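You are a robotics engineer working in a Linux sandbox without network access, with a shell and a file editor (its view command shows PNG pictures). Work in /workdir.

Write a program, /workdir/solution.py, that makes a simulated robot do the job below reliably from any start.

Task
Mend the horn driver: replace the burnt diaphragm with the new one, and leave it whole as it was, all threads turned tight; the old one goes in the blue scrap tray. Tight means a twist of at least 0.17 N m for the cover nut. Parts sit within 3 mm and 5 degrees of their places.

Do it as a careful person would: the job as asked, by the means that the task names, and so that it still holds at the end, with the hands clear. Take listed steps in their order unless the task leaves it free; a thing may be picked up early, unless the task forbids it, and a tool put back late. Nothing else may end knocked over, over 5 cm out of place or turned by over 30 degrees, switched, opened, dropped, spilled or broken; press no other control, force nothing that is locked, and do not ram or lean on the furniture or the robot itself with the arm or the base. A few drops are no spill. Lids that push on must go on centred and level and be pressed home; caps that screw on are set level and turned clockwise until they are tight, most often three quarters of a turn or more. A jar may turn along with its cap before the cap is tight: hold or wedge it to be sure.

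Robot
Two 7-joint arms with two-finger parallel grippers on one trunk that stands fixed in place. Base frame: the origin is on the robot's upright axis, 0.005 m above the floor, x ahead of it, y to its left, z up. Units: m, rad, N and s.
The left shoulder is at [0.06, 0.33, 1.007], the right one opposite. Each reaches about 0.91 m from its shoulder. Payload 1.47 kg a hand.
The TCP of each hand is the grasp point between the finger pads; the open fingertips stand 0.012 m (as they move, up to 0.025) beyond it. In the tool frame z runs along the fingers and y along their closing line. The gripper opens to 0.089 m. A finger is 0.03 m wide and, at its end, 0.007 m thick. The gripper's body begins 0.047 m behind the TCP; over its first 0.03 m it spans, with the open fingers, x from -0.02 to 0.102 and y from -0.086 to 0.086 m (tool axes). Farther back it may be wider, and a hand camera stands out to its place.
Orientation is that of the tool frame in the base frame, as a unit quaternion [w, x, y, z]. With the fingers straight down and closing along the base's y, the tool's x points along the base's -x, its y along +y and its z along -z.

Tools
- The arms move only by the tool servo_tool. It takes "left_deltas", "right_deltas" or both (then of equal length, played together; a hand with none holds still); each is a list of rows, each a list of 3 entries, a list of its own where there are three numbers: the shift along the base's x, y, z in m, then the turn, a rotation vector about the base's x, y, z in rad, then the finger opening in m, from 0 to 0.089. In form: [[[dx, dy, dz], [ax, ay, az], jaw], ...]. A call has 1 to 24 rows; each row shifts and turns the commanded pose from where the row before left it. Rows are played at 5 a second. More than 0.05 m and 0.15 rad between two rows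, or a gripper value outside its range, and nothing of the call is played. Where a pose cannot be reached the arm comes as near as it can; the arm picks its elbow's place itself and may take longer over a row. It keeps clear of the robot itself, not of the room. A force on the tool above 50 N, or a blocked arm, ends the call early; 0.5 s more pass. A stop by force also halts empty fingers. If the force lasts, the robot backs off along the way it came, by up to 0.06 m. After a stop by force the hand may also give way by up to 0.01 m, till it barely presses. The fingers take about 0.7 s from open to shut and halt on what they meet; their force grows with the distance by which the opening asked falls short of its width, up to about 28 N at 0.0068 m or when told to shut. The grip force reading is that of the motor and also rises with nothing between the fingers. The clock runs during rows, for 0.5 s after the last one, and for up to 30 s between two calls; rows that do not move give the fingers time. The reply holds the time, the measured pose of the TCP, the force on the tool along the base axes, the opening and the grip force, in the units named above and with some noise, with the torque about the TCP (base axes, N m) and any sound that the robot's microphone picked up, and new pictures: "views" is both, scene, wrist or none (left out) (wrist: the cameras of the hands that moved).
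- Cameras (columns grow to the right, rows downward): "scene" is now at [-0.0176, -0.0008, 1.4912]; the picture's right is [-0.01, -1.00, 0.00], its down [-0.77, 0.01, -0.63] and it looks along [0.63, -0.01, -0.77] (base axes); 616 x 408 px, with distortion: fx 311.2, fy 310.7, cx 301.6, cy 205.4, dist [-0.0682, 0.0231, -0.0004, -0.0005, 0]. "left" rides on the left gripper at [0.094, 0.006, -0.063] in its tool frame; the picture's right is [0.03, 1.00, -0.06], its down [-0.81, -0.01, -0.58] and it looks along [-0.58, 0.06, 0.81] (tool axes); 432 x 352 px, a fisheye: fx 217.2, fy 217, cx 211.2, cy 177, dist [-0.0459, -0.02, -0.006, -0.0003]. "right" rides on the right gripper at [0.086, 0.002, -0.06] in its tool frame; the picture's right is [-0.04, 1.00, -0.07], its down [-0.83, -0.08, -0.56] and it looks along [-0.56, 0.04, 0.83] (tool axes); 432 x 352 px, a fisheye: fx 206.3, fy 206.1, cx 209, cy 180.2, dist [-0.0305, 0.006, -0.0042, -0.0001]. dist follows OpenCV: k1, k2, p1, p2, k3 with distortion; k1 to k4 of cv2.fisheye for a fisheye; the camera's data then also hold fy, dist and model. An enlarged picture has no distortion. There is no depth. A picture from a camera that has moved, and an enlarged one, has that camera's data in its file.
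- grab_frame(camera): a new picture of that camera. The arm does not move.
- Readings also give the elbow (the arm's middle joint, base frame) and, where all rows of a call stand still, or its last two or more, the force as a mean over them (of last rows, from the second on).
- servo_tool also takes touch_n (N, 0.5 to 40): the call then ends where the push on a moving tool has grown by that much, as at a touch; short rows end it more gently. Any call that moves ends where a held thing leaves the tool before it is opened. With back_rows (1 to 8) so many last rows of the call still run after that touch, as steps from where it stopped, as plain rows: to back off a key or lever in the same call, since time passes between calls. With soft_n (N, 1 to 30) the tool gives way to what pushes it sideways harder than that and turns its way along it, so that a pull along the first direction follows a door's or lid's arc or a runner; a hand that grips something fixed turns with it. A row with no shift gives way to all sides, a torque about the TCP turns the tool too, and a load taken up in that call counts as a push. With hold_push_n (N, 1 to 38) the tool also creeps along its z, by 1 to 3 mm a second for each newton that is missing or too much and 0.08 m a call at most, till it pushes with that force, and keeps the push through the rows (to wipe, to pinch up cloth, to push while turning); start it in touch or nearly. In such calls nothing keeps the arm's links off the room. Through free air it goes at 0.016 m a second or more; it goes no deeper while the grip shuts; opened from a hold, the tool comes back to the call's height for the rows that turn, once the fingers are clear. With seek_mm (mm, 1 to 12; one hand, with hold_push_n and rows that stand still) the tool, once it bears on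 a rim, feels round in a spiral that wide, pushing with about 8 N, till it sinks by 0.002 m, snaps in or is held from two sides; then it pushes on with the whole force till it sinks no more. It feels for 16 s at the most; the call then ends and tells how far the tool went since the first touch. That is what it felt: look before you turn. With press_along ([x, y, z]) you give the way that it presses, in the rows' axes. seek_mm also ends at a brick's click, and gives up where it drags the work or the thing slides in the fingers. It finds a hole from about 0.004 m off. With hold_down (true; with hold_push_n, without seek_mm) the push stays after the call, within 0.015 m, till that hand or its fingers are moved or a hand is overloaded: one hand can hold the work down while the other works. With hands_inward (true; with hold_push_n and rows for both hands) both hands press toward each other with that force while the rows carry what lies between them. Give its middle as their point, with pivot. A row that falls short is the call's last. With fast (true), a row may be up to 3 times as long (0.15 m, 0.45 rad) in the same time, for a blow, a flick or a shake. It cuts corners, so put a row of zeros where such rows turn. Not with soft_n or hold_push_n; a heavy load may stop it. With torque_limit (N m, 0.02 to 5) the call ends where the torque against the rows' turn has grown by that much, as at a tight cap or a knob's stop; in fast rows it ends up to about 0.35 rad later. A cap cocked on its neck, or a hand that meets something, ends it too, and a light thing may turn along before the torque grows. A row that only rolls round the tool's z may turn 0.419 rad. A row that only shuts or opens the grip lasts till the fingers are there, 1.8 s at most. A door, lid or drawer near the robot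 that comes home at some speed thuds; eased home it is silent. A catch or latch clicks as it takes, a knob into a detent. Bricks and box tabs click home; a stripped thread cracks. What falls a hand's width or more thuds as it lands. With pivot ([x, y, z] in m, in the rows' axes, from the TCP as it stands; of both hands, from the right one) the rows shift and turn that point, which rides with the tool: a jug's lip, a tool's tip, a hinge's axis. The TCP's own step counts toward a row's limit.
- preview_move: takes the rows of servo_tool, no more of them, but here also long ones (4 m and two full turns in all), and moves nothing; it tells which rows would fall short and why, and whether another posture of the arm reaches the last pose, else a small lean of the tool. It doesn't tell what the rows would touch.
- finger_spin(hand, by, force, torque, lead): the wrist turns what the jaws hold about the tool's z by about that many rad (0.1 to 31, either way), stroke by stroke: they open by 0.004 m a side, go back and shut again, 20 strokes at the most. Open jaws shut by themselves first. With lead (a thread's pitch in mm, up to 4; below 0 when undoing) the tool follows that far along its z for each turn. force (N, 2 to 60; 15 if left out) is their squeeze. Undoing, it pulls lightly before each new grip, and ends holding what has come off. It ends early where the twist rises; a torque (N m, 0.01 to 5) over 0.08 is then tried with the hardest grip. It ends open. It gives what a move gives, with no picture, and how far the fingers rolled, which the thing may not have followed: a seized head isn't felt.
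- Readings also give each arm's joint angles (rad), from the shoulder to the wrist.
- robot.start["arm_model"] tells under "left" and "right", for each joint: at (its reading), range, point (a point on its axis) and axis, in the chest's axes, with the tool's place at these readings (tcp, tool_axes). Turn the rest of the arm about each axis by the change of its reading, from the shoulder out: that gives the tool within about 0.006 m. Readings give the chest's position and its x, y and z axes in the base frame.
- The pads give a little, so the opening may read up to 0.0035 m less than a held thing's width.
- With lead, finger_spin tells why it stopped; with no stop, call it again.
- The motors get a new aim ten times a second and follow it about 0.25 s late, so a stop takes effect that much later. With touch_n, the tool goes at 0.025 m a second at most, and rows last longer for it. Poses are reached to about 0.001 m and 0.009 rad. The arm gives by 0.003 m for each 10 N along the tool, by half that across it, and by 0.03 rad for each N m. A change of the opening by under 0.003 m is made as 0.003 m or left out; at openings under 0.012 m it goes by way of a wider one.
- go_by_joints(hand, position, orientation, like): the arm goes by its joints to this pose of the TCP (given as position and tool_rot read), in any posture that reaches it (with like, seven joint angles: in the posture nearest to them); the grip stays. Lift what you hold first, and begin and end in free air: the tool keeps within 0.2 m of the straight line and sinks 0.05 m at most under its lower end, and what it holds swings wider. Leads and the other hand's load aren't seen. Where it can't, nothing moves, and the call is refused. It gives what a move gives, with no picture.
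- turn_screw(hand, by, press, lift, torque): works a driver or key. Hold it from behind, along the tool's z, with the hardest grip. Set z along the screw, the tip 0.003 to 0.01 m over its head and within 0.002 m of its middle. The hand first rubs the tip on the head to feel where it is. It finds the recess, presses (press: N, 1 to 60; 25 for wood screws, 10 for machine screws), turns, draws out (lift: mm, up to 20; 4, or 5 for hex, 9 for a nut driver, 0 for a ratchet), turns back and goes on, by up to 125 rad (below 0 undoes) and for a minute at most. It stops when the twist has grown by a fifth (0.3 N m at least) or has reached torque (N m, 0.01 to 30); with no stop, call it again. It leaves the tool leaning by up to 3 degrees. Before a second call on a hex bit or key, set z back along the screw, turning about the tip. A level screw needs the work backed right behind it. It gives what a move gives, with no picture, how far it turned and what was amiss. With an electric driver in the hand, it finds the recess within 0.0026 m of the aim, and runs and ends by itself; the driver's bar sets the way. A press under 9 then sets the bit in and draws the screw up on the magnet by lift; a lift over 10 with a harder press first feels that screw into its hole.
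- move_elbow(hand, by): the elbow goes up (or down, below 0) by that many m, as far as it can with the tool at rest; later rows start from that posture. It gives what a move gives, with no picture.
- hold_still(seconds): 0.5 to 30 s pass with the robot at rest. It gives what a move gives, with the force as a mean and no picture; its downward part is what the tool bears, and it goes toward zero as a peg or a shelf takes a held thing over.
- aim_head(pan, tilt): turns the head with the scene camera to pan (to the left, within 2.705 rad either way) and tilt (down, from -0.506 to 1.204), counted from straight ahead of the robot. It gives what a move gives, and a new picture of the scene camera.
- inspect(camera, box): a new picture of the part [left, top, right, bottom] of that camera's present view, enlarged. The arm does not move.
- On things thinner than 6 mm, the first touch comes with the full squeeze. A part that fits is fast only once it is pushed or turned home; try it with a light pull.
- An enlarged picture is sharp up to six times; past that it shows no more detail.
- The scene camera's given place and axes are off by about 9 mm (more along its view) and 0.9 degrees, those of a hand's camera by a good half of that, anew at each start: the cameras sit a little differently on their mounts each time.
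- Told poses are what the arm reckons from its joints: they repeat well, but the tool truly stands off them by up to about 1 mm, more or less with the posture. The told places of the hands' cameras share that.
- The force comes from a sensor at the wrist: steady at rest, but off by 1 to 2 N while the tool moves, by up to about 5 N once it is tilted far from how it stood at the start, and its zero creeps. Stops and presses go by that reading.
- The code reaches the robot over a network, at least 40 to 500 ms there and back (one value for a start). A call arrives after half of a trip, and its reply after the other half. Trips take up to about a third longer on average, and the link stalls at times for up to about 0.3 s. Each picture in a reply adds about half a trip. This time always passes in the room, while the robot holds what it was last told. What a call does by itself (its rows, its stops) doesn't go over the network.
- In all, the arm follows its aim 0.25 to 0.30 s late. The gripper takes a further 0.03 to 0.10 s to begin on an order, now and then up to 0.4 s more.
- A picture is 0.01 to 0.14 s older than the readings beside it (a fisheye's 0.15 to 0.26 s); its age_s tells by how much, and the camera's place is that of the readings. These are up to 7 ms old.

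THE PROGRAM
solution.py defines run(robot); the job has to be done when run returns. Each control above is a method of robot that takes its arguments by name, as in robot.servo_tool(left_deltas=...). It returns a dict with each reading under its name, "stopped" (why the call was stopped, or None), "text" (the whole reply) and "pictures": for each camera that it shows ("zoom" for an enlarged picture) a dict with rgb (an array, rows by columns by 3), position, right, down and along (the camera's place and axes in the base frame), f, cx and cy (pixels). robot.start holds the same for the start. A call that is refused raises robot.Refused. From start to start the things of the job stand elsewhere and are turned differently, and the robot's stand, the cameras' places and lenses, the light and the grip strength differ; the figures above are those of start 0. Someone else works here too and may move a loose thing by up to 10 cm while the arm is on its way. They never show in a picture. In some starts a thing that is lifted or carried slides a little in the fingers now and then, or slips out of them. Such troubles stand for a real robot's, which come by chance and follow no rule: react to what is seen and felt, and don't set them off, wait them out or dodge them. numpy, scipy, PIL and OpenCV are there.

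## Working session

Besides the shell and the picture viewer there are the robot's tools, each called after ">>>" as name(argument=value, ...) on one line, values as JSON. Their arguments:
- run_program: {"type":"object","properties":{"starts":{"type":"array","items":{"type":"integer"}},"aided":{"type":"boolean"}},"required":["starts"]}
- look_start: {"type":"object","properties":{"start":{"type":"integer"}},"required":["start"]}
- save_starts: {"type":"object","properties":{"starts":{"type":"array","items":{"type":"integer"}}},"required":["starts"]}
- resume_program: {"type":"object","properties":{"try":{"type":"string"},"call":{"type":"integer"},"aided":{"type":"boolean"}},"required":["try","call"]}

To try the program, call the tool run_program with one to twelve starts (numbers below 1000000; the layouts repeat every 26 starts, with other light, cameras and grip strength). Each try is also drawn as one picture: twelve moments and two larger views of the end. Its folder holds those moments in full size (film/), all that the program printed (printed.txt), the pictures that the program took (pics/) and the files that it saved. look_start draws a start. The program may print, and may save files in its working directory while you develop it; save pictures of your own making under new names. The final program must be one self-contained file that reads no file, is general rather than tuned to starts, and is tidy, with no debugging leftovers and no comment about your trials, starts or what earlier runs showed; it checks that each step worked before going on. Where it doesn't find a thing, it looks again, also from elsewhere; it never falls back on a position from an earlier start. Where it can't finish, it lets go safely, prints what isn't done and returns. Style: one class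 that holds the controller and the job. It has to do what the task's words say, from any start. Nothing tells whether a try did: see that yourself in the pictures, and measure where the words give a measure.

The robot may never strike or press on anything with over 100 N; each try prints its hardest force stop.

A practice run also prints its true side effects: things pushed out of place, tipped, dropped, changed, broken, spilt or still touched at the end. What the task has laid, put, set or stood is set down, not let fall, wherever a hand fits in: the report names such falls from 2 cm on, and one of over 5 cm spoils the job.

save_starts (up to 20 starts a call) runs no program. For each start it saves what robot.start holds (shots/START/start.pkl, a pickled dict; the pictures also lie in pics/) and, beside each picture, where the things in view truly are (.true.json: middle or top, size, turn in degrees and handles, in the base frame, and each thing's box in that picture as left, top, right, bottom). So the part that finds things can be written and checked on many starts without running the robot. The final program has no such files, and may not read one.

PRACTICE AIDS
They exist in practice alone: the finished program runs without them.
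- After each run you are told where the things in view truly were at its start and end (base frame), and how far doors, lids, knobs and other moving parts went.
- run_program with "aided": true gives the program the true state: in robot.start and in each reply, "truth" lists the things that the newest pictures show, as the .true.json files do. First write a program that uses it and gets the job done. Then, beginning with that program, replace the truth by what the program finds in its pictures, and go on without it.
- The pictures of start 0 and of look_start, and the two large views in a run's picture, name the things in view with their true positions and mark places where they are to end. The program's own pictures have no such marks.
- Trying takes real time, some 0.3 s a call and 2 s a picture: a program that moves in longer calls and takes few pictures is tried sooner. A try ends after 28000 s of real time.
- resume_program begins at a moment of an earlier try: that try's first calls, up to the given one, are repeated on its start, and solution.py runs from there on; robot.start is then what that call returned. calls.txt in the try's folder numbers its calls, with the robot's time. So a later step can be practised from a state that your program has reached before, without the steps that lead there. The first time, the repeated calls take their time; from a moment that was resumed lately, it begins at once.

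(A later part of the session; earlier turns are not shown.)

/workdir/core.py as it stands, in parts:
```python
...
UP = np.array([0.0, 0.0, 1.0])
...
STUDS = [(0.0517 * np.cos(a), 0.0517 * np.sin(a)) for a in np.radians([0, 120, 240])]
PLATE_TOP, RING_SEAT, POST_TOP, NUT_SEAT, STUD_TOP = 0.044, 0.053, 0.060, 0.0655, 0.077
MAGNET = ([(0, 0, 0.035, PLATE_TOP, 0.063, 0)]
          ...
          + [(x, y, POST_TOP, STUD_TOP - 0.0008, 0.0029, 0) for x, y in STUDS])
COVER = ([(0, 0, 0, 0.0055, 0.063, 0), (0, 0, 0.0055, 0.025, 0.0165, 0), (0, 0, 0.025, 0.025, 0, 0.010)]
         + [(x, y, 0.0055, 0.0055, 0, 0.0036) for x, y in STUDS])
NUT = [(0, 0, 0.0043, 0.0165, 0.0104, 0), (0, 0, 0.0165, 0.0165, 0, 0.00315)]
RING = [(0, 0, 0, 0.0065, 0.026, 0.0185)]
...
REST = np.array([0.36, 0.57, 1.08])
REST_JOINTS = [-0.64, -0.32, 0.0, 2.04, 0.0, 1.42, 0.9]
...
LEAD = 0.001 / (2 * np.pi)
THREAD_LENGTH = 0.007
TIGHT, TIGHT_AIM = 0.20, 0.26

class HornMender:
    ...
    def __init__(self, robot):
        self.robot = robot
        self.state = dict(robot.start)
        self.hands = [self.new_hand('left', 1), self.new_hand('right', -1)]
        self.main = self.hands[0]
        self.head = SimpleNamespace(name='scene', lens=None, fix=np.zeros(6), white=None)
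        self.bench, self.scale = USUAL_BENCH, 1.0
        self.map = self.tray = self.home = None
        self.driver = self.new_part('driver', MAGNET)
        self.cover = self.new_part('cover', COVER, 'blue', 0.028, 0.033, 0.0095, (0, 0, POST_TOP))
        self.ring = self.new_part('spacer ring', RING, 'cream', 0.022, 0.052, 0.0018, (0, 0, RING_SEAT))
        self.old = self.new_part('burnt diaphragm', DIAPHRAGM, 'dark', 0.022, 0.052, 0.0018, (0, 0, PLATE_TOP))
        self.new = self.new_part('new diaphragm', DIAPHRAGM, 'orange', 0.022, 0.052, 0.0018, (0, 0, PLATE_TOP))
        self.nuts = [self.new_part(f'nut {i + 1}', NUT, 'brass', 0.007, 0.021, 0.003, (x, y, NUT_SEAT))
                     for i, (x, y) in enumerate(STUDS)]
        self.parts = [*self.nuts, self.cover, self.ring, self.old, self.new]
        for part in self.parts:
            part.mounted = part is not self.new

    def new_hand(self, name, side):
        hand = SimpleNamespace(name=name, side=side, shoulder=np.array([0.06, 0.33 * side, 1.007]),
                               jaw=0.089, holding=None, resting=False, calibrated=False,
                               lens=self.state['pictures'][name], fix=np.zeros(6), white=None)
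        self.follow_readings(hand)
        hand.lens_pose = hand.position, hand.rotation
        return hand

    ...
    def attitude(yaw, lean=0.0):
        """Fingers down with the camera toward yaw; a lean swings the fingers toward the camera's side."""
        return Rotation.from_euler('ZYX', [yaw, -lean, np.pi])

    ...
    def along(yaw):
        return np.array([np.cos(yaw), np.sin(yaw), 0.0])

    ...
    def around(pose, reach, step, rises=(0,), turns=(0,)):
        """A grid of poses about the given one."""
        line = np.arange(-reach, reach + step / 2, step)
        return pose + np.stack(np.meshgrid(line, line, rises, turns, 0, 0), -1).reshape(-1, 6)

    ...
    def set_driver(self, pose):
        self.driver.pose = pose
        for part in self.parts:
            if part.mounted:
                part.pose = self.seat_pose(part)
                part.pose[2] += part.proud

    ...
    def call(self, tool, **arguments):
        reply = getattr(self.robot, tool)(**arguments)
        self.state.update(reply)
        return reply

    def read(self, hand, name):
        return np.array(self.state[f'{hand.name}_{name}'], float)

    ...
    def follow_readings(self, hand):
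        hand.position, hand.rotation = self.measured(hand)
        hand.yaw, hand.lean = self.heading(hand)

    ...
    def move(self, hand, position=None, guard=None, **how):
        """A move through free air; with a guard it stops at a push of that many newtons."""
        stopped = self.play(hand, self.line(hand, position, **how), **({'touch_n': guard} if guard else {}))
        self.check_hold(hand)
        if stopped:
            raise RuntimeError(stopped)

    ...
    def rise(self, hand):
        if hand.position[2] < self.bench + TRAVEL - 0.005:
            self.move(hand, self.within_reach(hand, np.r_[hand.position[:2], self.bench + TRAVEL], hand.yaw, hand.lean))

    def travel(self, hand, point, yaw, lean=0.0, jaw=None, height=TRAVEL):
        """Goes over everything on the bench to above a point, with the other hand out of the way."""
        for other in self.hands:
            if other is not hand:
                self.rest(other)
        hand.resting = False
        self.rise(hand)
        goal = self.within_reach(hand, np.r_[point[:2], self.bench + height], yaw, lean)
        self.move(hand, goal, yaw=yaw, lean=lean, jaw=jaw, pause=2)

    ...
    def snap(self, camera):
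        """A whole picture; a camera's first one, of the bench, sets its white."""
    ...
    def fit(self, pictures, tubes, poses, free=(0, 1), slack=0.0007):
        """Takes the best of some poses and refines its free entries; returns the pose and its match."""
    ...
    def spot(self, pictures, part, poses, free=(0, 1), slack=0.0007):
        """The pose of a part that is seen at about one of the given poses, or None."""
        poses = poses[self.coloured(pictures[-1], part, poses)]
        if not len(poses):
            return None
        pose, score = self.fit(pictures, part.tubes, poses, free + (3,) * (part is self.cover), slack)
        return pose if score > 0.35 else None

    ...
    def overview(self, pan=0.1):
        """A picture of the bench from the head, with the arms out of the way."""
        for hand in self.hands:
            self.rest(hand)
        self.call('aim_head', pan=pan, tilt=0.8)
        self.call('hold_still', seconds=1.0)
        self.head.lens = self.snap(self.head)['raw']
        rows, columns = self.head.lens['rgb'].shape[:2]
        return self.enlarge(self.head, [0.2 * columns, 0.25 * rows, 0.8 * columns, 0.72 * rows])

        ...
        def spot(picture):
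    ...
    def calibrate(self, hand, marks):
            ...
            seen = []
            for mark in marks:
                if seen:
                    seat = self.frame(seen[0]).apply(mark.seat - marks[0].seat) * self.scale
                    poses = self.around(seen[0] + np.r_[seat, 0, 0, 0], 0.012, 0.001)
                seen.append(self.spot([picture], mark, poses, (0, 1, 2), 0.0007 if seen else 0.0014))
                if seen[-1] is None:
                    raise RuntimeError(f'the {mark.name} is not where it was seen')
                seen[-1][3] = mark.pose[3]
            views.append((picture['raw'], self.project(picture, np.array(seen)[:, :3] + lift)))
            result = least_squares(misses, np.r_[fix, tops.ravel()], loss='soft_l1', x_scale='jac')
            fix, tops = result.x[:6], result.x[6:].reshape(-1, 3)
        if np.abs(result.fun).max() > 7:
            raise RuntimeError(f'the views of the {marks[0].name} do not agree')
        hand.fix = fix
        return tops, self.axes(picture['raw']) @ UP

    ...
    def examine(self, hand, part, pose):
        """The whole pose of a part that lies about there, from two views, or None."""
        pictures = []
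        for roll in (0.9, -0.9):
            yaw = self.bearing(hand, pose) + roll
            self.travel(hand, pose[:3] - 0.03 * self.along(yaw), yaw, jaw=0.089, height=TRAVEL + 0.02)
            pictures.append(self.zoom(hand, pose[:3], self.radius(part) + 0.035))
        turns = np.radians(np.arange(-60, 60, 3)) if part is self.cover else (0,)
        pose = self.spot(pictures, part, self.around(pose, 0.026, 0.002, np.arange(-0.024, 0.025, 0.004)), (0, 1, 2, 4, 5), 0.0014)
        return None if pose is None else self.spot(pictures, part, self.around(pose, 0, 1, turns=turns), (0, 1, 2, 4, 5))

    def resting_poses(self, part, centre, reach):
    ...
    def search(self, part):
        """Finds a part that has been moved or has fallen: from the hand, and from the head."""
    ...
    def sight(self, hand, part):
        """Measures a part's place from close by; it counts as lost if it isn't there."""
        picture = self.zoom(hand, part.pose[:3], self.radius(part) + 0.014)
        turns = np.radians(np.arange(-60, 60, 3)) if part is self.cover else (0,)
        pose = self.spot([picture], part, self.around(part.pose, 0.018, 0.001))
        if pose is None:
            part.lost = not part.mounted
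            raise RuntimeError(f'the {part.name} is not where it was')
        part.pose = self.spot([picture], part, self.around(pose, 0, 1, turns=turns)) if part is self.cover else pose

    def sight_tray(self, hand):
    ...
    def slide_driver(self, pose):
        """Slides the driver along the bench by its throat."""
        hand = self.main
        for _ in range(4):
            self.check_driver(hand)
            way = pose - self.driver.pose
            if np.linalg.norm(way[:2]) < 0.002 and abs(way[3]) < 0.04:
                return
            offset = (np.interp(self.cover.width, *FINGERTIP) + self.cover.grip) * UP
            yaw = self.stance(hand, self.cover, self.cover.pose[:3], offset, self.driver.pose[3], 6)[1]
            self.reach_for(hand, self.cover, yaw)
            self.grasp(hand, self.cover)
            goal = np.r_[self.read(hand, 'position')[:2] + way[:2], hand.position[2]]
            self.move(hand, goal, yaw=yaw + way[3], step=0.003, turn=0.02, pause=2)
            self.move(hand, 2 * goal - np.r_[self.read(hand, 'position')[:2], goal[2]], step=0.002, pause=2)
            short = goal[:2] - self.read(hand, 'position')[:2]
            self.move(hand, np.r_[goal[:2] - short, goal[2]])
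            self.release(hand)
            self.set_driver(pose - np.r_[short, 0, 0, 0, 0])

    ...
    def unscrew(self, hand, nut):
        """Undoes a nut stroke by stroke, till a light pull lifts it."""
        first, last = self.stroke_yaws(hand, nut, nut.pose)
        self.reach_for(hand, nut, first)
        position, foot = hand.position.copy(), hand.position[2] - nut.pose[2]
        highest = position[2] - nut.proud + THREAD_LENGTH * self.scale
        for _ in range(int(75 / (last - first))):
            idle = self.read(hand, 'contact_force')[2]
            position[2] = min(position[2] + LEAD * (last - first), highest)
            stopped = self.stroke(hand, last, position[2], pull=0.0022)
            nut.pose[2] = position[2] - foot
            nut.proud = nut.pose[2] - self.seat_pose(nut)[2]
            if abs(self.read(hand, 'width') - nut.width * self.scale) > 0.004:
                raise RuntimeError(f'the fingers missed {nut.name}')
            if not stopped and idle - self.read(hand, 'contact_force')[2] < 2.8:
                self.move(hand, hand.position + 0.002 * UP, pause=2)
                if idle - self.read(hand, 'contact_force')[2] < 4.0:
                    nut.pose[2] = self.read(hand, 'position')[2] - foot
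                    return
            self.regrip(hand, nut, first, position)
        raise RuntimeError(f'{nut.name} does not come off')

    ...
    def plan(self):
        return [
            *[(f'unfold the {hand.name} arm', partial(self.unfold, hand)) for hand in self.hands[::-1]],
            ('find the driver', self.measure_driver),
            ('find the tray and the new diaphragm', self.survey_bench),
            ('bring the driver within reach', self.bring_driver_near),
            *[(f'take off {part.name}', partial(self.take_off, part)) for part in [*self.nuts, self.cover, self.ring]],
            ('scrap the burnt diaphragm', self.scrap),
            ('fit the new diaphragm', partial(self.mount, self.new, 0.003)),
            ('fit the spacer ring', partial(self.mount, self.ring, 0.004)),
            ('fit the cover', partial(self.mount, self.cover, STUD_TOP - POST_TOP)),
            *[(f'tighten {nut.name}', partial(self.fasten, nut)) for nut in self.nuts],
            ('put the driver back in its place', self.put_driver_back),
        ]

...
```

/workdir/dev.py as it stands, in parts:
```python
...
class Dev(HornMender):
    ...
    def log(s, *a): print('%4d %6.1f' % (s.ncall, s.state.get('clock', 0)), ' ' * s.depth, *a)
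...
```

View /workdir/m.png

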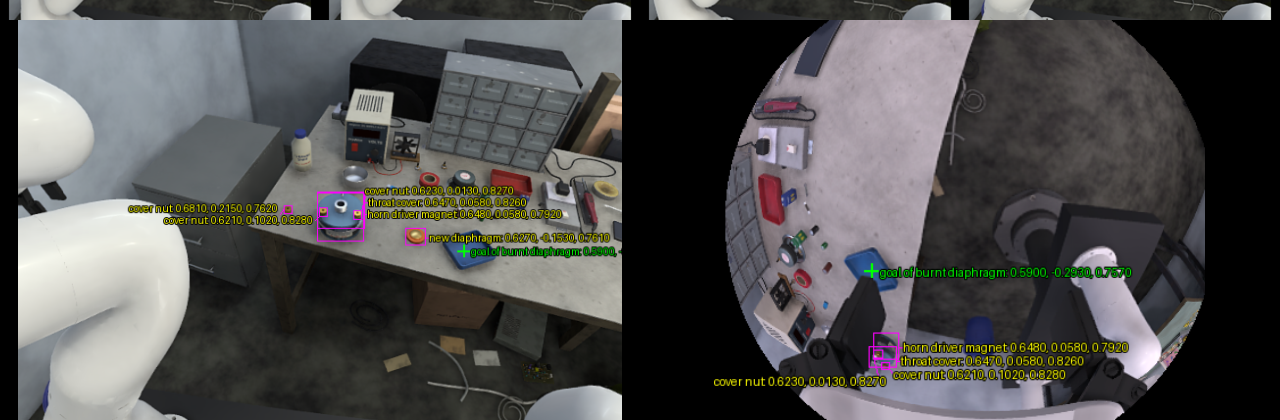

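```bash
cd /workdir && cat > ed.py <<'E'
def edit(*pairs, file='core.py'):
    s=open(file).read()
    for a,b in zip(pairs[::2],pairs[1::2]):
        assert s.count(a)==1,(s.count(a),a)
        s=s.replace(a,b)
    open(file,'w').write(s)
def method(name, text, file='core.py'):
    import re
    s=open(file).read()
    m=re.search(r'(    @staticmethod\n)?    def %s\(.*?\n(?=\n    (def |@|# --)|\n\ndef )'%name,s,re.S); assert m,name
    s=s[:m.start()]+text.lstrip('\n')+s[m.end()+(0 if text else 1):]
    open(file,'w').write(s)
E
cat > t.py <<'E'
from ed import *
edit('0.060, 0.0655, 0.077','0.0598, 0.0658, 0.077',
'(0, 0, 0, 0.0055, 0.063, 0), (0, 0, 0.0055, 0.025, 0.0165, 0), (0, 0, 0.025, 0.025, 0, 0.010)','(0, 0, 0, 0.006, 0.063, 0), (0, 0, 0.006, 0.025, 0.0165, 0), (0, 0, 0.025, 0.025, 0, 0.0103)',
'(x, y, 0.0055, 0.0055, 0, 0.0036)','(x, y, 0.006, 0.006, 0, 0.0036)',
'[(0, 0, 0.0043, 0.0165, 0.0104, 0), (0, 0, 0.0165, 0.0165, 0, 0.00315)]','[(0, 0, 0.005, 0.016, 0.0102, 0), (0, 0, 0.016, 0.016, 0, 0.0031)]',
'jaw=0.089, holding=None, resting=False','jaw=0.089, holding=None, resting=True',
'''        hand.resting = False
        self.rise(hand)
''','''        if hand.resting:
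            bearing = self.bearing(hand, point)
            self.swing(hand, self.ready_point(hand, point), yaw,
                       [-hand.side * bearing, 0.25, 0.0, 1.6, 0.0, 1.3, hand.side * (yaw - bearing)])
            hand.resting = False
        self.rise(hand)
''',
"lens=None, fix=np.zeros(6), white=None)","pan=None, lens=None, fix=np.zeros(6), white=None)",
'''        self.call('aim_head', pan=pan, tilt=0.8)
        self.call('hold_still', seconds=1.0)
        self.head.lens = self.snap(self.head)['raw']
''','''        if pan != self.head.pan:
            self.call('aim_head', pan=pan, tilt=0.8)
            self.call('hold_still', seconds=1.0)
            self.head.pan, self.head.lens = pan, self.snap(self.head)['raw']
''',
'THREAD_LENGTH = 0.007\n','','THREAD_LENGTH * self.scale','(STUD_TOP - NUT_SEAT - 0.002) * self.scale',
'pull=0.0022','pull=0.0025',"[2] < 2.8:","[2] < 2.4:","hand.position + 0.002 * UP, pause=2","hand.position + 0.0025 * UP, pause=2",
'''            if np.linalg.norm(way[:2]) < 0.002 and abs(way[3]) < 0.04:''','''            if np.linalg.norm(way[:2]) < 0.004:''',
'''            self.move(hand, goal, yaw=yaw + way[3], step=0.003, turn=0.02, pause=2)
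            self.move(hand, 2 * goal - np.r_[self.read(hand, 'position')[:2], goal[2]], step=0.002, pause=2)
            short = goal[:2] - self.read(hand, 'position')[:2]
            self.move(hand, np.r_[goal[:2] - short, goal[2]])
''','''            short = way[:2]
            for _ in range(3):
                self.move(hand, hand.position + np.r_[short, 0], guard=30, step=0.003, pause=2)
                short = goal[:2] - self.read(hand, 'position')[:2]
            self.move(hand, goal - np.r_[short, 0])
''',
"self.set_driver(pose - np.r_[short, 0, 0, 0, 0])","self.set_driver(np.r_[pose[:2] - short, self.driver.pose[2:]])",
'''        if pose is None:
            part.lost = not part.mounted
            raise RuntimeError(f'the {part.name} is not where it was')
        part.pose = self.spot([picture], part, self.around(pose, 0, 1, turns=turns)) if part is self.cover else pose
''','''        if pose is None or part.mounted and np.linalg.norm(pose[:2] - part.pose[:2]) > 0.004:
            part.lost = not part.mounted
            raise RuntimeError(f'the {part.name} is not where it was')
        if not part.mounted:
            part.pose = pose
''',
'''        turns = np.radians(np.arange(-60, 60, 3)) if part is self.cover else (0,)
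        pose = self.spot([picture], part, self.around(part.pose, 0.018, 0.001))''','''        pose = self.spot([picture], part, self.around(part.pose, 0.018, 0.001))''',
'''        turns = np.radians(np.arange(-60, 60, 3)) if part is self.cover else (0,)
        pose = self.spot(pictures, part, self.around(pose, 0.026, 0.002, np.arange(-0.024, 0.025, 0.004)), (0, 1, 2, 4, 5), 0.0014)
        return None if pose is None else self.spot(pictures, part, self.around(pose, 0, 1, turns=turns), (0, 1, 2, 4, 5))
''','''        poses = self.around(pose, 0.026, 0.002, np.arange(-0.024, 0.025, 0.004))
        return self.spot(pictures, part, poses, (0, 1, 2, 4, 5), 0.0014)
''',
'''        pose, score = self.fit(pictures, part.tubes, poses, free + (3,) * (part is self.cover), slack)
''','''        pose, score = self.fit(pictures, part.tubes, poses, free, slack)
        if part is self.cover and not part.mounted:
            poses = self.around(pose, 0, 1, turns=np.radians(np.arange(-60, 60, 2)))
            pose, score = self.fit(pictures, part.tubes, poses, (*free, 3))
''',
"                seen[-1][3] = mark.pose[3]\n","",
)
method('rest','''
    def ready_point(self, hand, point):
        """A place in free air on the way to a point."""
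        return hand.shoulder + 0.54 * self.along(self.bearing(hand, point))

    def swing(self, hand, position, yaw, joints):
        """Goes by the joints, into a posture that leaves the wrist room to roll both ways."""
        self.call('go_by_joints', hand=hand.name, position=position.tolist(), like=[float(q) for q in joints],
                  orientation=np.roll(self.attitude(yaw).as_quat(), 1).tolist())
        self.follow_readings(hand)
        hand.lean = 0.0

    def rest(self, hand):
        if not hand.resting:
            self.rise(hand)
            self.move(hand, self.ready_point(hand, hand.position), lean=0.0)
            self.fold(hand)
''')
method('unfold','''
    def fold(self, hand):
        self.swing(hand, REST * [1, hand.side, 1], hand.side * np.pi / 2, REST_JOINTS)
        hand.resting = True
''')
edit("(f'unfold the {hand.name} arm', partial(self.unfold, hand))","(f'move the {hand.name} arm aside', partial(self.fold, hand))")
E
python3 t.py; cat core.py dev.py > solution.py; python3 -c "import solution"
```

```text
(no output)
```

>>> run_program(starts=[0,1,3,4,10,11], aided=true)

```text
start 0: the program ran to its end; ended at 1109 s after 569 calls; force stops 0; side effects: none; picture: runs/013_start0/film.png
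truly, at the start (base frame, m): horn driver magnet middle [0.604, 0.22, 0.794], turned -137.0 degrees; new diaphragm middle [0.635, 0.013, 0.762], turned -174.0 degrees; throat cover middle [0.603, 0.22, 0.827], turned -137.0 degrees; cover nut middle [0.639, 0.182, 0.829], turned -137.0 degrees; cover nut middle [0.619, 0.269, 0.829], turned -137.0 degrees; cover nut middle [0.553, 0.208, 0.829], turned -34.0 degrees; blue scrap tray top [0.648, -0.153, 0.759], turned -106.0 degrees; spirit bottle cap middle [0.812, 0.396, 0.885], turned -111.0 degrees; cleaning spirit bottle middle [0.812, 0.396, 0.822], turned -111.0 degrees; steel dish middle [0.753, 0.267, 0.771], turned -36.0 degrees; blue scrap tray middle [0.648, -0.153, 0.767], turned -106.0 degrees
truly, at the end (base frame, m): horn driver magnet middle [0.604, 0.221, 0.794], turned -137.0 degrees; new diaphragm middle [0.604, 0.221, 0.806], turned 178.0 degrees; spacer ring middle [0.604, 0.221, 0.811], turned -137.0 degrees; throat cover middle [0.604, 0.221, 0.827], turned -137.0 degrees; cover nut middle [0.639, 0.183, 0.829], turned 172.0 degrees; cover nut middle [0.619, 0.27, 0.829], turned 66.0 degrees; cover nut middle [0.553, 0.209, 0.829], turned -73.0 degrees; burnt diaphragm middle [0.648, -0.152, 0.766], turned -121.0 degrees; blue scrap tray top [0.648, -0.153, 0.759], turned -106.0 degrees
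truly, parts that move: supply volts knob turns from -135 (shut) to 135 (open) degrees: -135 at the start, -135 to -135 on the way, -135 at the end; supply power switch turns from -11 (shut) to 11 (open) degrees: -11 at the start, -11 to -11 on the way, -11 at the end
The horn driver is mended.

start 1: the program ran to its end; ended at 1147 s after 479 calls; force stops 0; side effects: hd cover is still touched; picture: runs/013_start1/film.png
truly, at the start (base frame, m): horn driver magnet middle [0.718, 0.341, 0.791], turned -91.0 degrees; new diaphragm middle [0.756, 0.23, 0.76], turned 172.0 degrees; throat cover middle [0.717, 0.341, 0.825], turned -91.0 degrees; cover nut middle [0.77, 0.341, 0.827], turned -91.0 degrees; cover nut middle [0.692, 0.387, 0.827], turned -91.0 degrees; cover nut middle [0.691, 0.297, 0.827], turned 77.0 degrees; blue scrap tray top [0.78, 0.077, 0.757], turned -84.0 degrees
truly, at the end (base frame, m): horn driver magnet middle [0.716, 0.342, 0.791], turned -91.0 degrees; new diaphragm middle [0.717, 0.342, 0.804], turned -126.0 degrees; spacer ring middle [0.717, 0.341, 0.809], turned -106.0 degrees; throat cover middle [0.36, 0.568, 1.056], turned 7.0 degrees; cover nut middle [0.645, 0.485, 0.761], turned 127.0 degrees; cover nut middle [0.67, 0.194, 0.761], turned 74.0 degrees; cover nut middle [0.657, 0.538, 0.761], turned -152.0 degrees; burnt diaphragm middle [0.779, 0.078, 0.764], turned -99.0 degrees; blue scrap tray top [0.78, 0.077, 0.757], turned -84.0 degrees
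truly, parts that move: supply volts knob turns from -135 (shut) to 135 (open) degrees: -135 at the start, -135 to -135 on the way, -135 at the end; supply power switch turns from -11 (shut) to 11 (open) degrees: -11 at the start, -11 to -11 on the way, -11 at the end
 235  611.6   SETBACK put_down RuntimeError('the nut 3 slipped out of the fingers')
 259  664.5   SETBACK put_down RuntimeError('the cover is not where it was')
 393  948.2   SETBACK pick RuntimeError('the cover is not where it was')
 430 1032.6   SETBACK pick RuntimeError("stopped in row 10 (left hand): the force on the tool changed by as much as was asked; the commanded pose now 
 438 1048.4   SETBACK pick RuntimeError('the cover is not where it was')
 460 1104.4   SETBACK put_down RuntimeError("stopped in row 3 (left hand): the force on the tool changed by as much as was asked; the commanded pose n
Not done: fit the cover, tighten nut 1, tighten nut 2, tighten nut 3, put the driver back in its place

start 3: the program ran to its end; ended at 1093 s after 542 calls; force stops 0; side effects: hd scrap was pushed out of place; hd scrap is still touched; picture: runs/013_start3/film.png
truly, at the start (base frame, m): horn driver magnet middle [0.605, 0.109, 0.794], turned -84.0 degrees; new diaphragm middle [0.602, -0.171, 0.763], turned 151.0 degrees; throat cover middle [0.605, 0.109, 0.828], turned -84.0 degrees; cover nut middle [0.657, 0.114, 0.829], turned -84.0 degrees; cover nut middle [0.575, 0.151, 0.831], turned 3.0 degrees; cover nut middle [0.584, 0.061, 0.83], turned -110.0 degrees; blue scrap tray top [0.706, -0.103, 0.759], turned -155.0 degrees; blue scrap tray middle [0.706, -0.103, 0.766], turned -155.0 degrees
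truly, at the end (base frame, m): horn driver magnet middle [0.605, 0.109, 0.794], turned -84.0 degrees; new diaphragm middle [0.602, -0.171, 0.763], turned 151.0 degrees; spacer ring middle [0.605, -0.025, 0.759], turned -84.0 degrees; throat cover middle [0.62, 0.38, 0.768], turned -54.0 degrees; cover nut middle [0.68, 0.249, 0.764], turned -32.0 degrees; cover nut middle [0.575, 0.267, 0.764], turned 164.0 degrees; cover nut middle [0.731, 0.19, 0.764], turned 37.0 degrees; burnt diaphragm middle [0.361, -0.571, 1.065], turned 33.0 degrees; blue scrap tray top [0.36, -0.57, 1.058], turned 90.0 degrees; blue scrap tray middle [0.36, -0.57, 1.064], turned 90.0 degrees
truly, parts that move: supply volts knob turns from -135 (shut) to 135 (open) degrees: -135 at the start, -135 to -135 on the way, -135 at the end; supply power switch turns from -11 (shut) to 11 (open) degrees: -11 at the start, -11 to -11 on the way, -11 at the end
 293  665.8   SETBACK search RuntimeError('the burnt diaphragm was not found')
 353  768.4   SETBACK search RuntimeError('the burnt diaphragm was not found')
 413  867.2   SETBACK search RuntimeError('the burnt diaphragm was not found')
 473  969.0   SETBACK search RuntimeError('the burnt diaphragm was not found')
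 538 1082.5   SETBACK search RuntimeError('the burnt diaphragm was not found')
Not done: scrap the burnt diaphragm, fit the new diaphragm, fit the spacer ring, fit the cover, tighten nut 1, tighten nut 2, tighten nut 3, put the driver back in its place

start 4: the program ran to its end; ended at 788 s after 362 calls; force stops 0; side effects: hd scrap was pushed out of place; hd burnt is still touched; hd scrap is still touched; picture: runs/013_start4/film.png
truly, at the start (base frame, m): horn driver magnet middle [0.652, 0.103, 0.809], turned -103.0 degrees; new diaphragm middle [0.58, 0.021, 0.777], turned -4.0 degrees; throat cover middle [0.652, 0.104, 0.844], turned -103.0 degrees; cover nut middle [0.704, 0.092, 0.847], turned 139.0 degrees; cover nut middle [0.636, 0.155, 0.847], turned 138.0 degrees; cover nut middle [0.615, 0.064, 0.846], turned -103.0 degrees; blue scrap tray top [0.718, -0.094, 0.773], turned -98.0 degrees
truly, at the end (base frame, m): horn driver magnet middle [0.652, 0.103, 0.809], turned -103.0 degrees; new diaphragm middle [0.58, 0.021, 0.777], turned -4.0 degrees; spacer ring middle [0.615, -0.055, 0.773], turned -103.0 degrees; throat cover middle [0.64, 0.35, 0.782], turned -103.0 degrees; cover nut middle [0.685, 0.26, 0.778], turned 118.0 degrees; cover nut middle [0.6, 0.255, 0.778], turned 116.0 degrees; cover nut middle [0.552, -0.047, 0.778], turned 148.0 degrees; burnt diaphragm middle [0.354, -0.572, 1.069], turned 37.0 degrees; blue scrap tray top [0.357, -0.567, 1.058], turned 90.0 degrees; blue scrap tray middle [0.356, -0.567, 1.065], turned 90.0 degrees
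truly, parts that move: supply volts knob turns from -135 (shut) to 135 (open) degrees: -135 at the start, -135 to -135 on the way, -135 at the end; supply power switch turns from -11 (shut) to 11 (open) degrees: -11 at the start, -11 to -11 on the way, -11 at the end
 113  318.3   SETBACK put_down RuntimeError('the nut 3 slipped out of the fingers')
 264  624.5   SETBACK search RuntimeError('the burnt diaphragm was not found')
Not done: scrap the burnt diaphragm, fit the new diaphragm, fit the spacer ring, fit the cover, tighten nut 1, tighten nut 2, tighten nut 3, put the driver back in its place

start 10: the program ran to its end; ended at 1012 s after 526 calls; force stops 0; side effects: none; picture: runs/013_start10/film.png
truly, at the start (base frame, m): horn driver magnet middle [0.711, 0.058, 0.792], turned -96.0 degrees; new diaphragm middle [0.627, -0.153, 0.761], turned -9.0 degrees; throat cover middle [0.711, 0.058, 0.826], turned -96.0 degrees; cover nut middle [0.763, 0.052, 0.828], turned -4.0 degrees; cover nut middle [0.69, 0.105, 0.828], turned -35.0 degrees; cover nut middle [0.68, 0.016, 0.827], turned -96.0 degrees; blue scrap tray top [0.59, -0.293, 0.757], turned -66.0 degrees; blue scrap tray middle [0.59, -0.293, 0.764], turned -66.0 degrees; brown capacitor middle [0.722, -0.284, 0.769], turned -111.0 degrees
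truly, at the end (base frame, m): horn driver magnet middle [0.645, 0.053, 0.792], turned -74.0 degrees; new diaphragm middle [0.646, 0.054, 0.805], turned -24.0 degrees; spacer ring middle [0.646, 0.053, 0.81], turned -74.0 degrees; throat cover middle [0.741, 0.245, 0.773], turned -90.0 degrees; cover nut middle [0.675, 0.205, 0.762], turned 8.0 degrees; cover nut middle [0.576, -0.09, 0.762], turned -109.0 degrees; cover nut middle [0.73, 0.177, 0.763], turned 124.0 degrees; burnt diaphragm middle [0.591, -0.293, 0.764], turned -163.0 degrees; blue scrap tray top [0.59, -0.293, 0.757], turned -66.0 degrees
truly, parts that move: supply power switch turns from -11 (shut) to 11 (open) degrees: -11 at the start, -11 to -11 on the way, -11 at the end; supply volts knob turns from -135 (shut) to 135 (open) degrees: -135 at the start, -135 to -135 on the way, -135 at the end
 175  403.1   SETBACK put_down RuntimeError('the cover is not where it was')
 359  721.0   SETBACK pick RuntimeError('the cover is not where it was')
 385  765.3   SETBACK put_down RuntimeError('the cover is not where it was')
 417  824.8   SETBACK pick RuntimeError('the cover is not where it was')
 489  947.9    SETBACK touch_down RuntimeError('nothing was felt under the hand')
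 508  981.5   SETBACK pick RuntimeError("stopped in row 9 (left hand): the force on the tool changed by as much as was asked; the commanded pose now l
Not done: fit the cover, tighten nut 1, tighten nut 2, tighten nut 3, put the driver back in its place

start 11: the program ran to its end; ended at 509 s after 224 calls; force stops 0; side effects: hd new is still touched; picture: runs/013_start11/film.png
truly, at the start (base frame, m): horn driver magnet middle [0.628, 0.26, 0.803], turned -41.0 degrees; new diaphragm middle [0.73, -0.055, 0.771], turned 40.0 degrees; throat cover middle [0.628, 0.26, 0.838], turned -41.0 degrees; cover nut middle [0.663, 0.3, 0.839], turned -41.0 degrees; cover nut middle [0.576, 0.27, 0.839], turned 45.0 degrees; cover nut middle [0.645, 0.21, 0.841], turned 59.0 degrees; blue scrap tray top [0.626, -0.09, 0.768], turned 19.0 degrees; blue scrap tray middle [0.626, -0.09, 0.774], turned 19.0 degrees; spirit bottle cap middle [0.778, 0.459, 0.894], turned -64.0 degrees; steel dish middle [0.743, 0.349, 0.783], turned -68.0 degrees; cleaning spirit bottle middle [0.778, 0.459, 0.831], turned -64.0 degrees; insulating tape middle [0.775, 0.071, 0.773], turned -79.0 degrees; brown capacitor middle [0.797, -0.043, 0.78], turned -105.0 degrees; green capacitor middle [0.779, -0.123, 0.774], turned -57.0 degrees
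truly, at the end (base frame, m): horn driver magnet middle [0.628, 0.26, 0.803], turned -41.0 degrees; new diaphragm middle [0.36, 0.57, 1.058], turned 165.0 degrees; spacer ring middle [0.726, 0.169, 0.767], turned -41.0 degrees; throat cover middle [0.555, 0.41, 0.777], turned -41.0 degrees; cover nut middle [0.642, 0.419, 0.772], turned 152.0 degrees; cover nut middle [0.591, 0.105, 0.772], turned -36.0 degrees; cover nut middle [0.68, 0.11, 0.772], turned 37.0 degrees; burnt diaphragm middle [0.623, -0.086, 0.775], turned -77.0 degrees; blue scrap tray top [0.626, -0.089, 0.768], turned 19.0 degrees
truly, parts that move: supply power switch turns from -11 (shut) to 11 (open) degrees: -11 at the start, -11 to -11 on the way, -11 at the end; supply volts knob turns from -135 (shut) to 135 (open) degrees: -135 at the start, -135 to -135 on the way, -135 at the end
 193  450.4   SETBACK put_down RuntimeError("stopped in row 3 (left hand): the force on the tool changed by as much as was asked; the commanded pose n
 197  458.1    SETBACK put_down RuntimeError("stopped in row 3 (left hand): the force on the tool changed by as much as was asked; the commanded pose 
 201  465.8    SETBACK put_down RuntimeError("stopped in row 3 (left hand): the force on the tool changed by as much as was asked; the commanded pose 
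 205  473.2    SETBACK put_down RuntimeError("stopped in row 3 (left hand): the force on the tool changed by as much as was asked; the commanded pose 
 209  480.8    SETBACK put_down RuntimeError("stopped in row 3 (left hand): the force on the tool changed by as much as was asked; the commanded pose 
 213  488.4    SETBACK put_down RuntimeError("stopped in row 3 (left hand): the force on the tool changed by as much as was asked; the commanded pose 
Not done: fit the new diaphragm, fit the spacer ring, fit the cover, tighten nut 1, tighten nut 2, tighten nut 3, put the driver back in its place
```

```bash
cd /workdir; cat > lg.sh <<'E'
#!/bin/bash
# lg.sh run_start from to [width]
awk -v a=$2 -v b=$3 '$1>=a && $1<=b' runs/${1/_/_start}/log.txt | sed 's/ q \[[^]]*\]//; s/  */ /g; s/, /,/g; s/stopped in row//; s/(\(left\|right\) hand)//' | grep -v '> stance' | cut -c1-${4:-150}
E
chmod +x lg.sh; grep -n 'scrap the' runs/013_start{3,4}/log.txt | head -3; ./lg.sh 013_4 193 210; echo; ./lg.sh 013_11 184 194; echo; ./lg.sh 013_1 232 243; echo;  ./lg.sh 013_4 110 114
```

```text
runs/013_start3/log.txt:267: 170  447.3  ===== scrap the burnt diaphragm
runs/013_start3/log.txt:352:scrap the burnt diaphragm: the burnt diaphragm is not where it was
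runs/013_start3/log.txt:398:scrap the burnt diaphragm: the burnt diaphragm was not found
 193 486.3 . r 3 {} [0.5719,-0.1233,0.8099] F [-0.3,0.3,0.0] M [-0.06,-0.07,0.01] w 0.066 0.1 
 194 487.9 . r 3 {} [0.5719,-0.1232,0.8099] F [-0.3,0.3,0.0] M [-0.06,-0.06,0.01] w 0.066 0.1 
 195 489.4 . r 3 {} [0.5729,-0.1241,0.811] F [-0.2,0.2,-0.2] M [-0.04,-0.05,0.0] w 0.066 0.0 
 196 490.9 . r 3 {} [0.5729,-0.1241,0.811] F [-0.2,0.1,-0.1] M [-0.03,-0.04,0.0] w 0.066 0.0 
 197 493.4 . r 8 {'touch_n': 6} [0.572,-0.124,0.7929] F [-0.1,-0.1,-0.4] M [0.01,-0.03,0.0] w 0.066 0.0 
 198 495.1 . r 3 {} [0.5721,-0.124,0.7932] F [-0.1,-0.1,-0.2] M [0.01,-0.03,0.0] w 0.0536 23.6 
 199 497.1 . r 1 {'touch_n': 14} [0.5717,-0.124,0.8184] F [0.1,-0.2,-0.5] M [0.02,0.0,0.0] w 0.0536 24.3 
 200 498.6 . r 3 {} [0.5715,-0.1243,0.9094] F [-0.2,0.1,0.0] M [-0.02,-0.05,-0.01] w 0.0536 24.0 
 201 503.1 . r 18 {} [0.6684,-0.1154,0.909] F [-0.1,0.3,-0.4] M [-0.06,-0.03,0.0] w 0.0536 23.4 
 202 503.1 > spot_tray [ 0.7158 -0.0982 0.7692] 0.22
 202 503.1 < spot_tray namespace(pose=array([ 0.7198,-0.0928,0.7692,1.4382,0. ,0. ]),size=array([0.1092,0.0961]))
 202 503.1 < stance ((0.0011947586724074632),(1.4382448072292),(0.0))
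 203 506.8 . r 11 {} [0.7158,-0.0936,0.9087] F [-0.3,0.1,-0.5] M [-0.03,-0.05,0.0] w 0.0536 23.8 
 204 511.0 . r 3 {'touch_n': 5} [0.7197,-0.0921,0.8273] F [-0.1,0.1,0.2] M [-0.03,-0.03,0.01] w 0.0536 23.1 
 205 514.1 . r 11 {'touch_n': 5} [0.7194,-0.0922,0.8068] F [0.1,0.1,-0.3] M [-0.03,0.0,0.0] w 0.0536 23.6 
 205 514.1 > touch_down right 0.7972 2.5
 206 517.9 . r 18 {'touch_n': 2.5} [0.7202,-0.092,0.7967] F [-0.2,-0.1,0.5] M [-0.03,-0.04,0.0] w 0.0536 23.4  15 : the force on the tool changed by a
 206 517.9 < touch_down -0.0004999312024787095
 207 519.4 . r 2 {} [0.7195,-0.0925,0.7966] F [-0.4,0.3,-0.6] M [-0.07,-0.07,0.01] w 0.0617 0.0 
 208 521.2 . r 4 {} [0.7198,-0.0926,0.8265] F [-0.3,0.0,-0.7] M [-0.02,-0.05,0.0] w 0.0617 0.1 
 209 521.2 fit#50 sight burnt diaphragm (0,1) [ 0.7152 -0.1099 0.7732 -1.1659 0. 0. ] score 0.14 err [ -4.8 -18.9 -30.8] tilt 0
 209 521.2 > make_safe
 210 527.9 . r 2 {} [0.7197,-0.0928,0.8258] F [-0.3,0.2,-0.6] M [-0.04,-0.06,0.01] w 0.0657 0.1 

 184 430.6 . l 3 {} [0.7252,-0.0501,0.808] F [-0.1,0.9,0.2] M [-0.14,0.0,-0.02] w 0.0648 0.1 
 185 431.9 . l 3 {} [0.7252,-0.0501,0.8078] F [-0.2,0.6,0.3] M [-0.09,-0.02,0.0] w 0.0648 0.2 
 186 433.2 . l 3 {} [0.7253,-0.0501,0.8079] F [-0.1,0.8,0.2] M [-0.12,-0.01,-0.02] w 0.0648 0.0 
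 187 434.5 . l 3 {} [0.7253,-0.0501,0.8079] F [-0.4,0.9,0.2] M [-0.13,-0.05,-0.01] w 0.0648 0.3 
 188 436.8 . l 8 {'touch_n': 6} [0.7241,-0.0508,0.7907] F [-0.2,0.8,0.5] M [-0.12,-0.02,-0.02] w 0.0648 0.0 
 189 438.6 . l 3 {} [0.7241,-0.0508,0.7909] F [-0.4,0.6,0.5] M [-0.09,-0.05,-0.01] w 0.0516 27.9 
 190 440.3 . l 1 {'touch_n': 14} [0.7242,-0.0505,0.8162] F [-0.5,0.9,-0.3] M [-0.14,-0.08,-0.02] w 0.0516 27.2 
 190 440.3 > put_down left 
 190 440.3 > free_place new diaphragm 
 190 440.3 < free_place [0.74 0.315 0.7637]
 190 440.3 < stance ((0.09169435866207082),(-0.37356959245471427),(0.3))
 191 442.4 . l 3 {} [0.7247,-0.0503,0.9023] F [-0.2,0.6,0.4] M [-0.09,-0.02,-0.01] w 0.0516 27.8 
 192 446.3 . l 12 {} [0.7324,0.3157,0.9032] F [-0.7,0.7,0.1] M [-0.11,-0.09,-0.01] w 0.0513 27.7 
 193 450.4 . l 3 {'touch_n': 5} [0.7329,0.3158,0.8297] F [0.1,1.3,0.8] M [-0.17,-0.06,-0.04] w 0.0513 27.6  3 : the force on the tool changed by as mu
 193 450.4 SETBACK put_down RuntimeError(" 3 : the force on the tool changed by as much as was asked; the commanded pose now lies on the row's line,as
 193 450.4 > make_safe
 194 451.4 . l 1 {} [0.7315,0.3158,0.8486] F [-0.4,0.8,0.1] M [-0.12,-0.05,-0.02] w 0.0513 27.6 
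 194 451.4 > put_down left
 194 451.4 > free_place new diaphragm 
 194 451.4 < free_place [0.74 0.315 0.7637]
 194 451.4 < stance ((0.09012356233527592),(-0.37356959245471427),(0.3))

 232 605.9 . l 3 {} [0.6888,0.2976,0.8584] F [-0.5,0.4,-0.7] M [-0.06,-0.07,0.0] w 0.02 27.6 
 233 608.0 . l 1 {'touch_n': 14} [0.6892,0.2976,0.8843] F [-0.4,0.0,-0.6] M [-0.01,-0.06,0.0] w 0.0195 28.0 
 233 608.0 > put_down left 
 233 608.0 > free_place nut 3 
 233 608.0 < free_place [0.715 0.505 0.7523]
 233 608.0 < stance ((0.004780944269215601),(2.447614500680794),(0.0))
 234 609.2 . l 1 {} [0.6892,0.2977,0.8923] F [-0.5,-0.2,-0.5] M [0.02,-0.07,0.0] w 0.0195 27.7 
 235 611.6 . l 8 {} [0.7139,0.5068,0.892] F [-0.4,0.0,-0.6] M [0.0,-0.07,0.0] w 0.0 22.6  8 : the held thing left the tool; the comman
 235 611.6 NOTE ['heard: thud']
 235 611.6 SETBACK put_down RuntimeError('the nut 3 slipped out of the fingers')
 235 611.6 > make_safe
 236 613.0 . l 2 {} [0.7142,0.5065,0.8915] F [-0.6,-0.2,-0.3] M [0.03,-0.1,0.0] w 0.01 0.0 
 237 614.9 . l 4 {} [0.714,0.5065,0.9222] F [-0.6,0.2,-0.6] M [-0.04,-0.09,0.0] w 0.01 0.0 
 237 614.9 > search nut 3
 238 619.7 . l 19 {} [0.707,0.5035,0.9922] F [-0.3,-0.1,-0.2] M [0.0,-0.05,0.0] w 0.0887 0.1 
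 239 619.7 fit#40 search nut 3 (0,1,2) [ 0.6543 0.5399 0.7445 -0.0227 0. 0. ] score 0.93 err [-2.7 1.9 -8.5] tilt 0
 239 619.7 > examine left nut 3 [ 0.6543 0.5399 0.7445 -0.0227 0. 0. ]
 240 623.5 . l 10 {} [0.6444,0.5111,0.9122] F [-0.5,-0.2,0.0] M [0.03,-0.07,0.0] w 0.0887 0.0 
 242 628.5 . l 16 {} [0.6291,0.5562,0.9127] F [-0.1,-0.3,-0.2] M [0.03,-0.03,0.01] w 0.0887 0.0 
 243 628.5 fit#41 examine nut 3 (0,1,2,4,5) [ 0.6579 0.5391 0.7531 -0.0227 0.0273 -0.026 ] score 0.90 err [0.9 1.1 0.1] tilt 0
 243 628.5 < examine [ 0.6579 0.5391 0.7531 -0.0227 0.0273 -0.026 ]
 243 628.5 ===== take off cover
 243 628.5 > check_driver left

 110 313.4 . l 3 {} [0.6158,0.0638,0.876] F [-0.1,-0.1,-0.3] M [0.02,-0.02,-0.01] w 0.0205 23.6 
 111 315.4 . l 1 {'touch_n': 14} [0.6157,0.064,0.9015] F [-0.3,-0.3,-0.3] M [0.05,-0.04,-0.01] w 0.0205 24.0 
 111 315.4 > put_down left 
 111 315.4 > free_place nut 3 
 111 315.4 < free_place [ 0.6 -0.07 0.7692]
 111 315.4 < stance ((0.009459830517818662),(1.7915529672495278),(0.0))
 112 316.5 . l 1 {} [0.6154,0.0636,0.9097] F [-0.1,0.0,-0.2] M [0.0,-0.02,0.0] w 0.0205 23.5 
 113 318.3 . l 6 {} [0.5997,-0.0699,0.9096] F [0.0,-0.1,0.6] M [0.03,-0.01,0.0] w 0.0 19.6  5 : the held thing left the tool; the comman
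 113 318.3 NOTE ['heard: thud']
 113 318.3 SETBACK put_down RuntimeError('the nut 3 slipped out of the fingers')
 113 318.3 > make_safe
 114 319.6 . l 2 {} [0.5996,-0.0698,0.9093] F [-0.1,-0.1,0.3] M [0.01,-0.02,0.0] w 0.0099 0.1 
```

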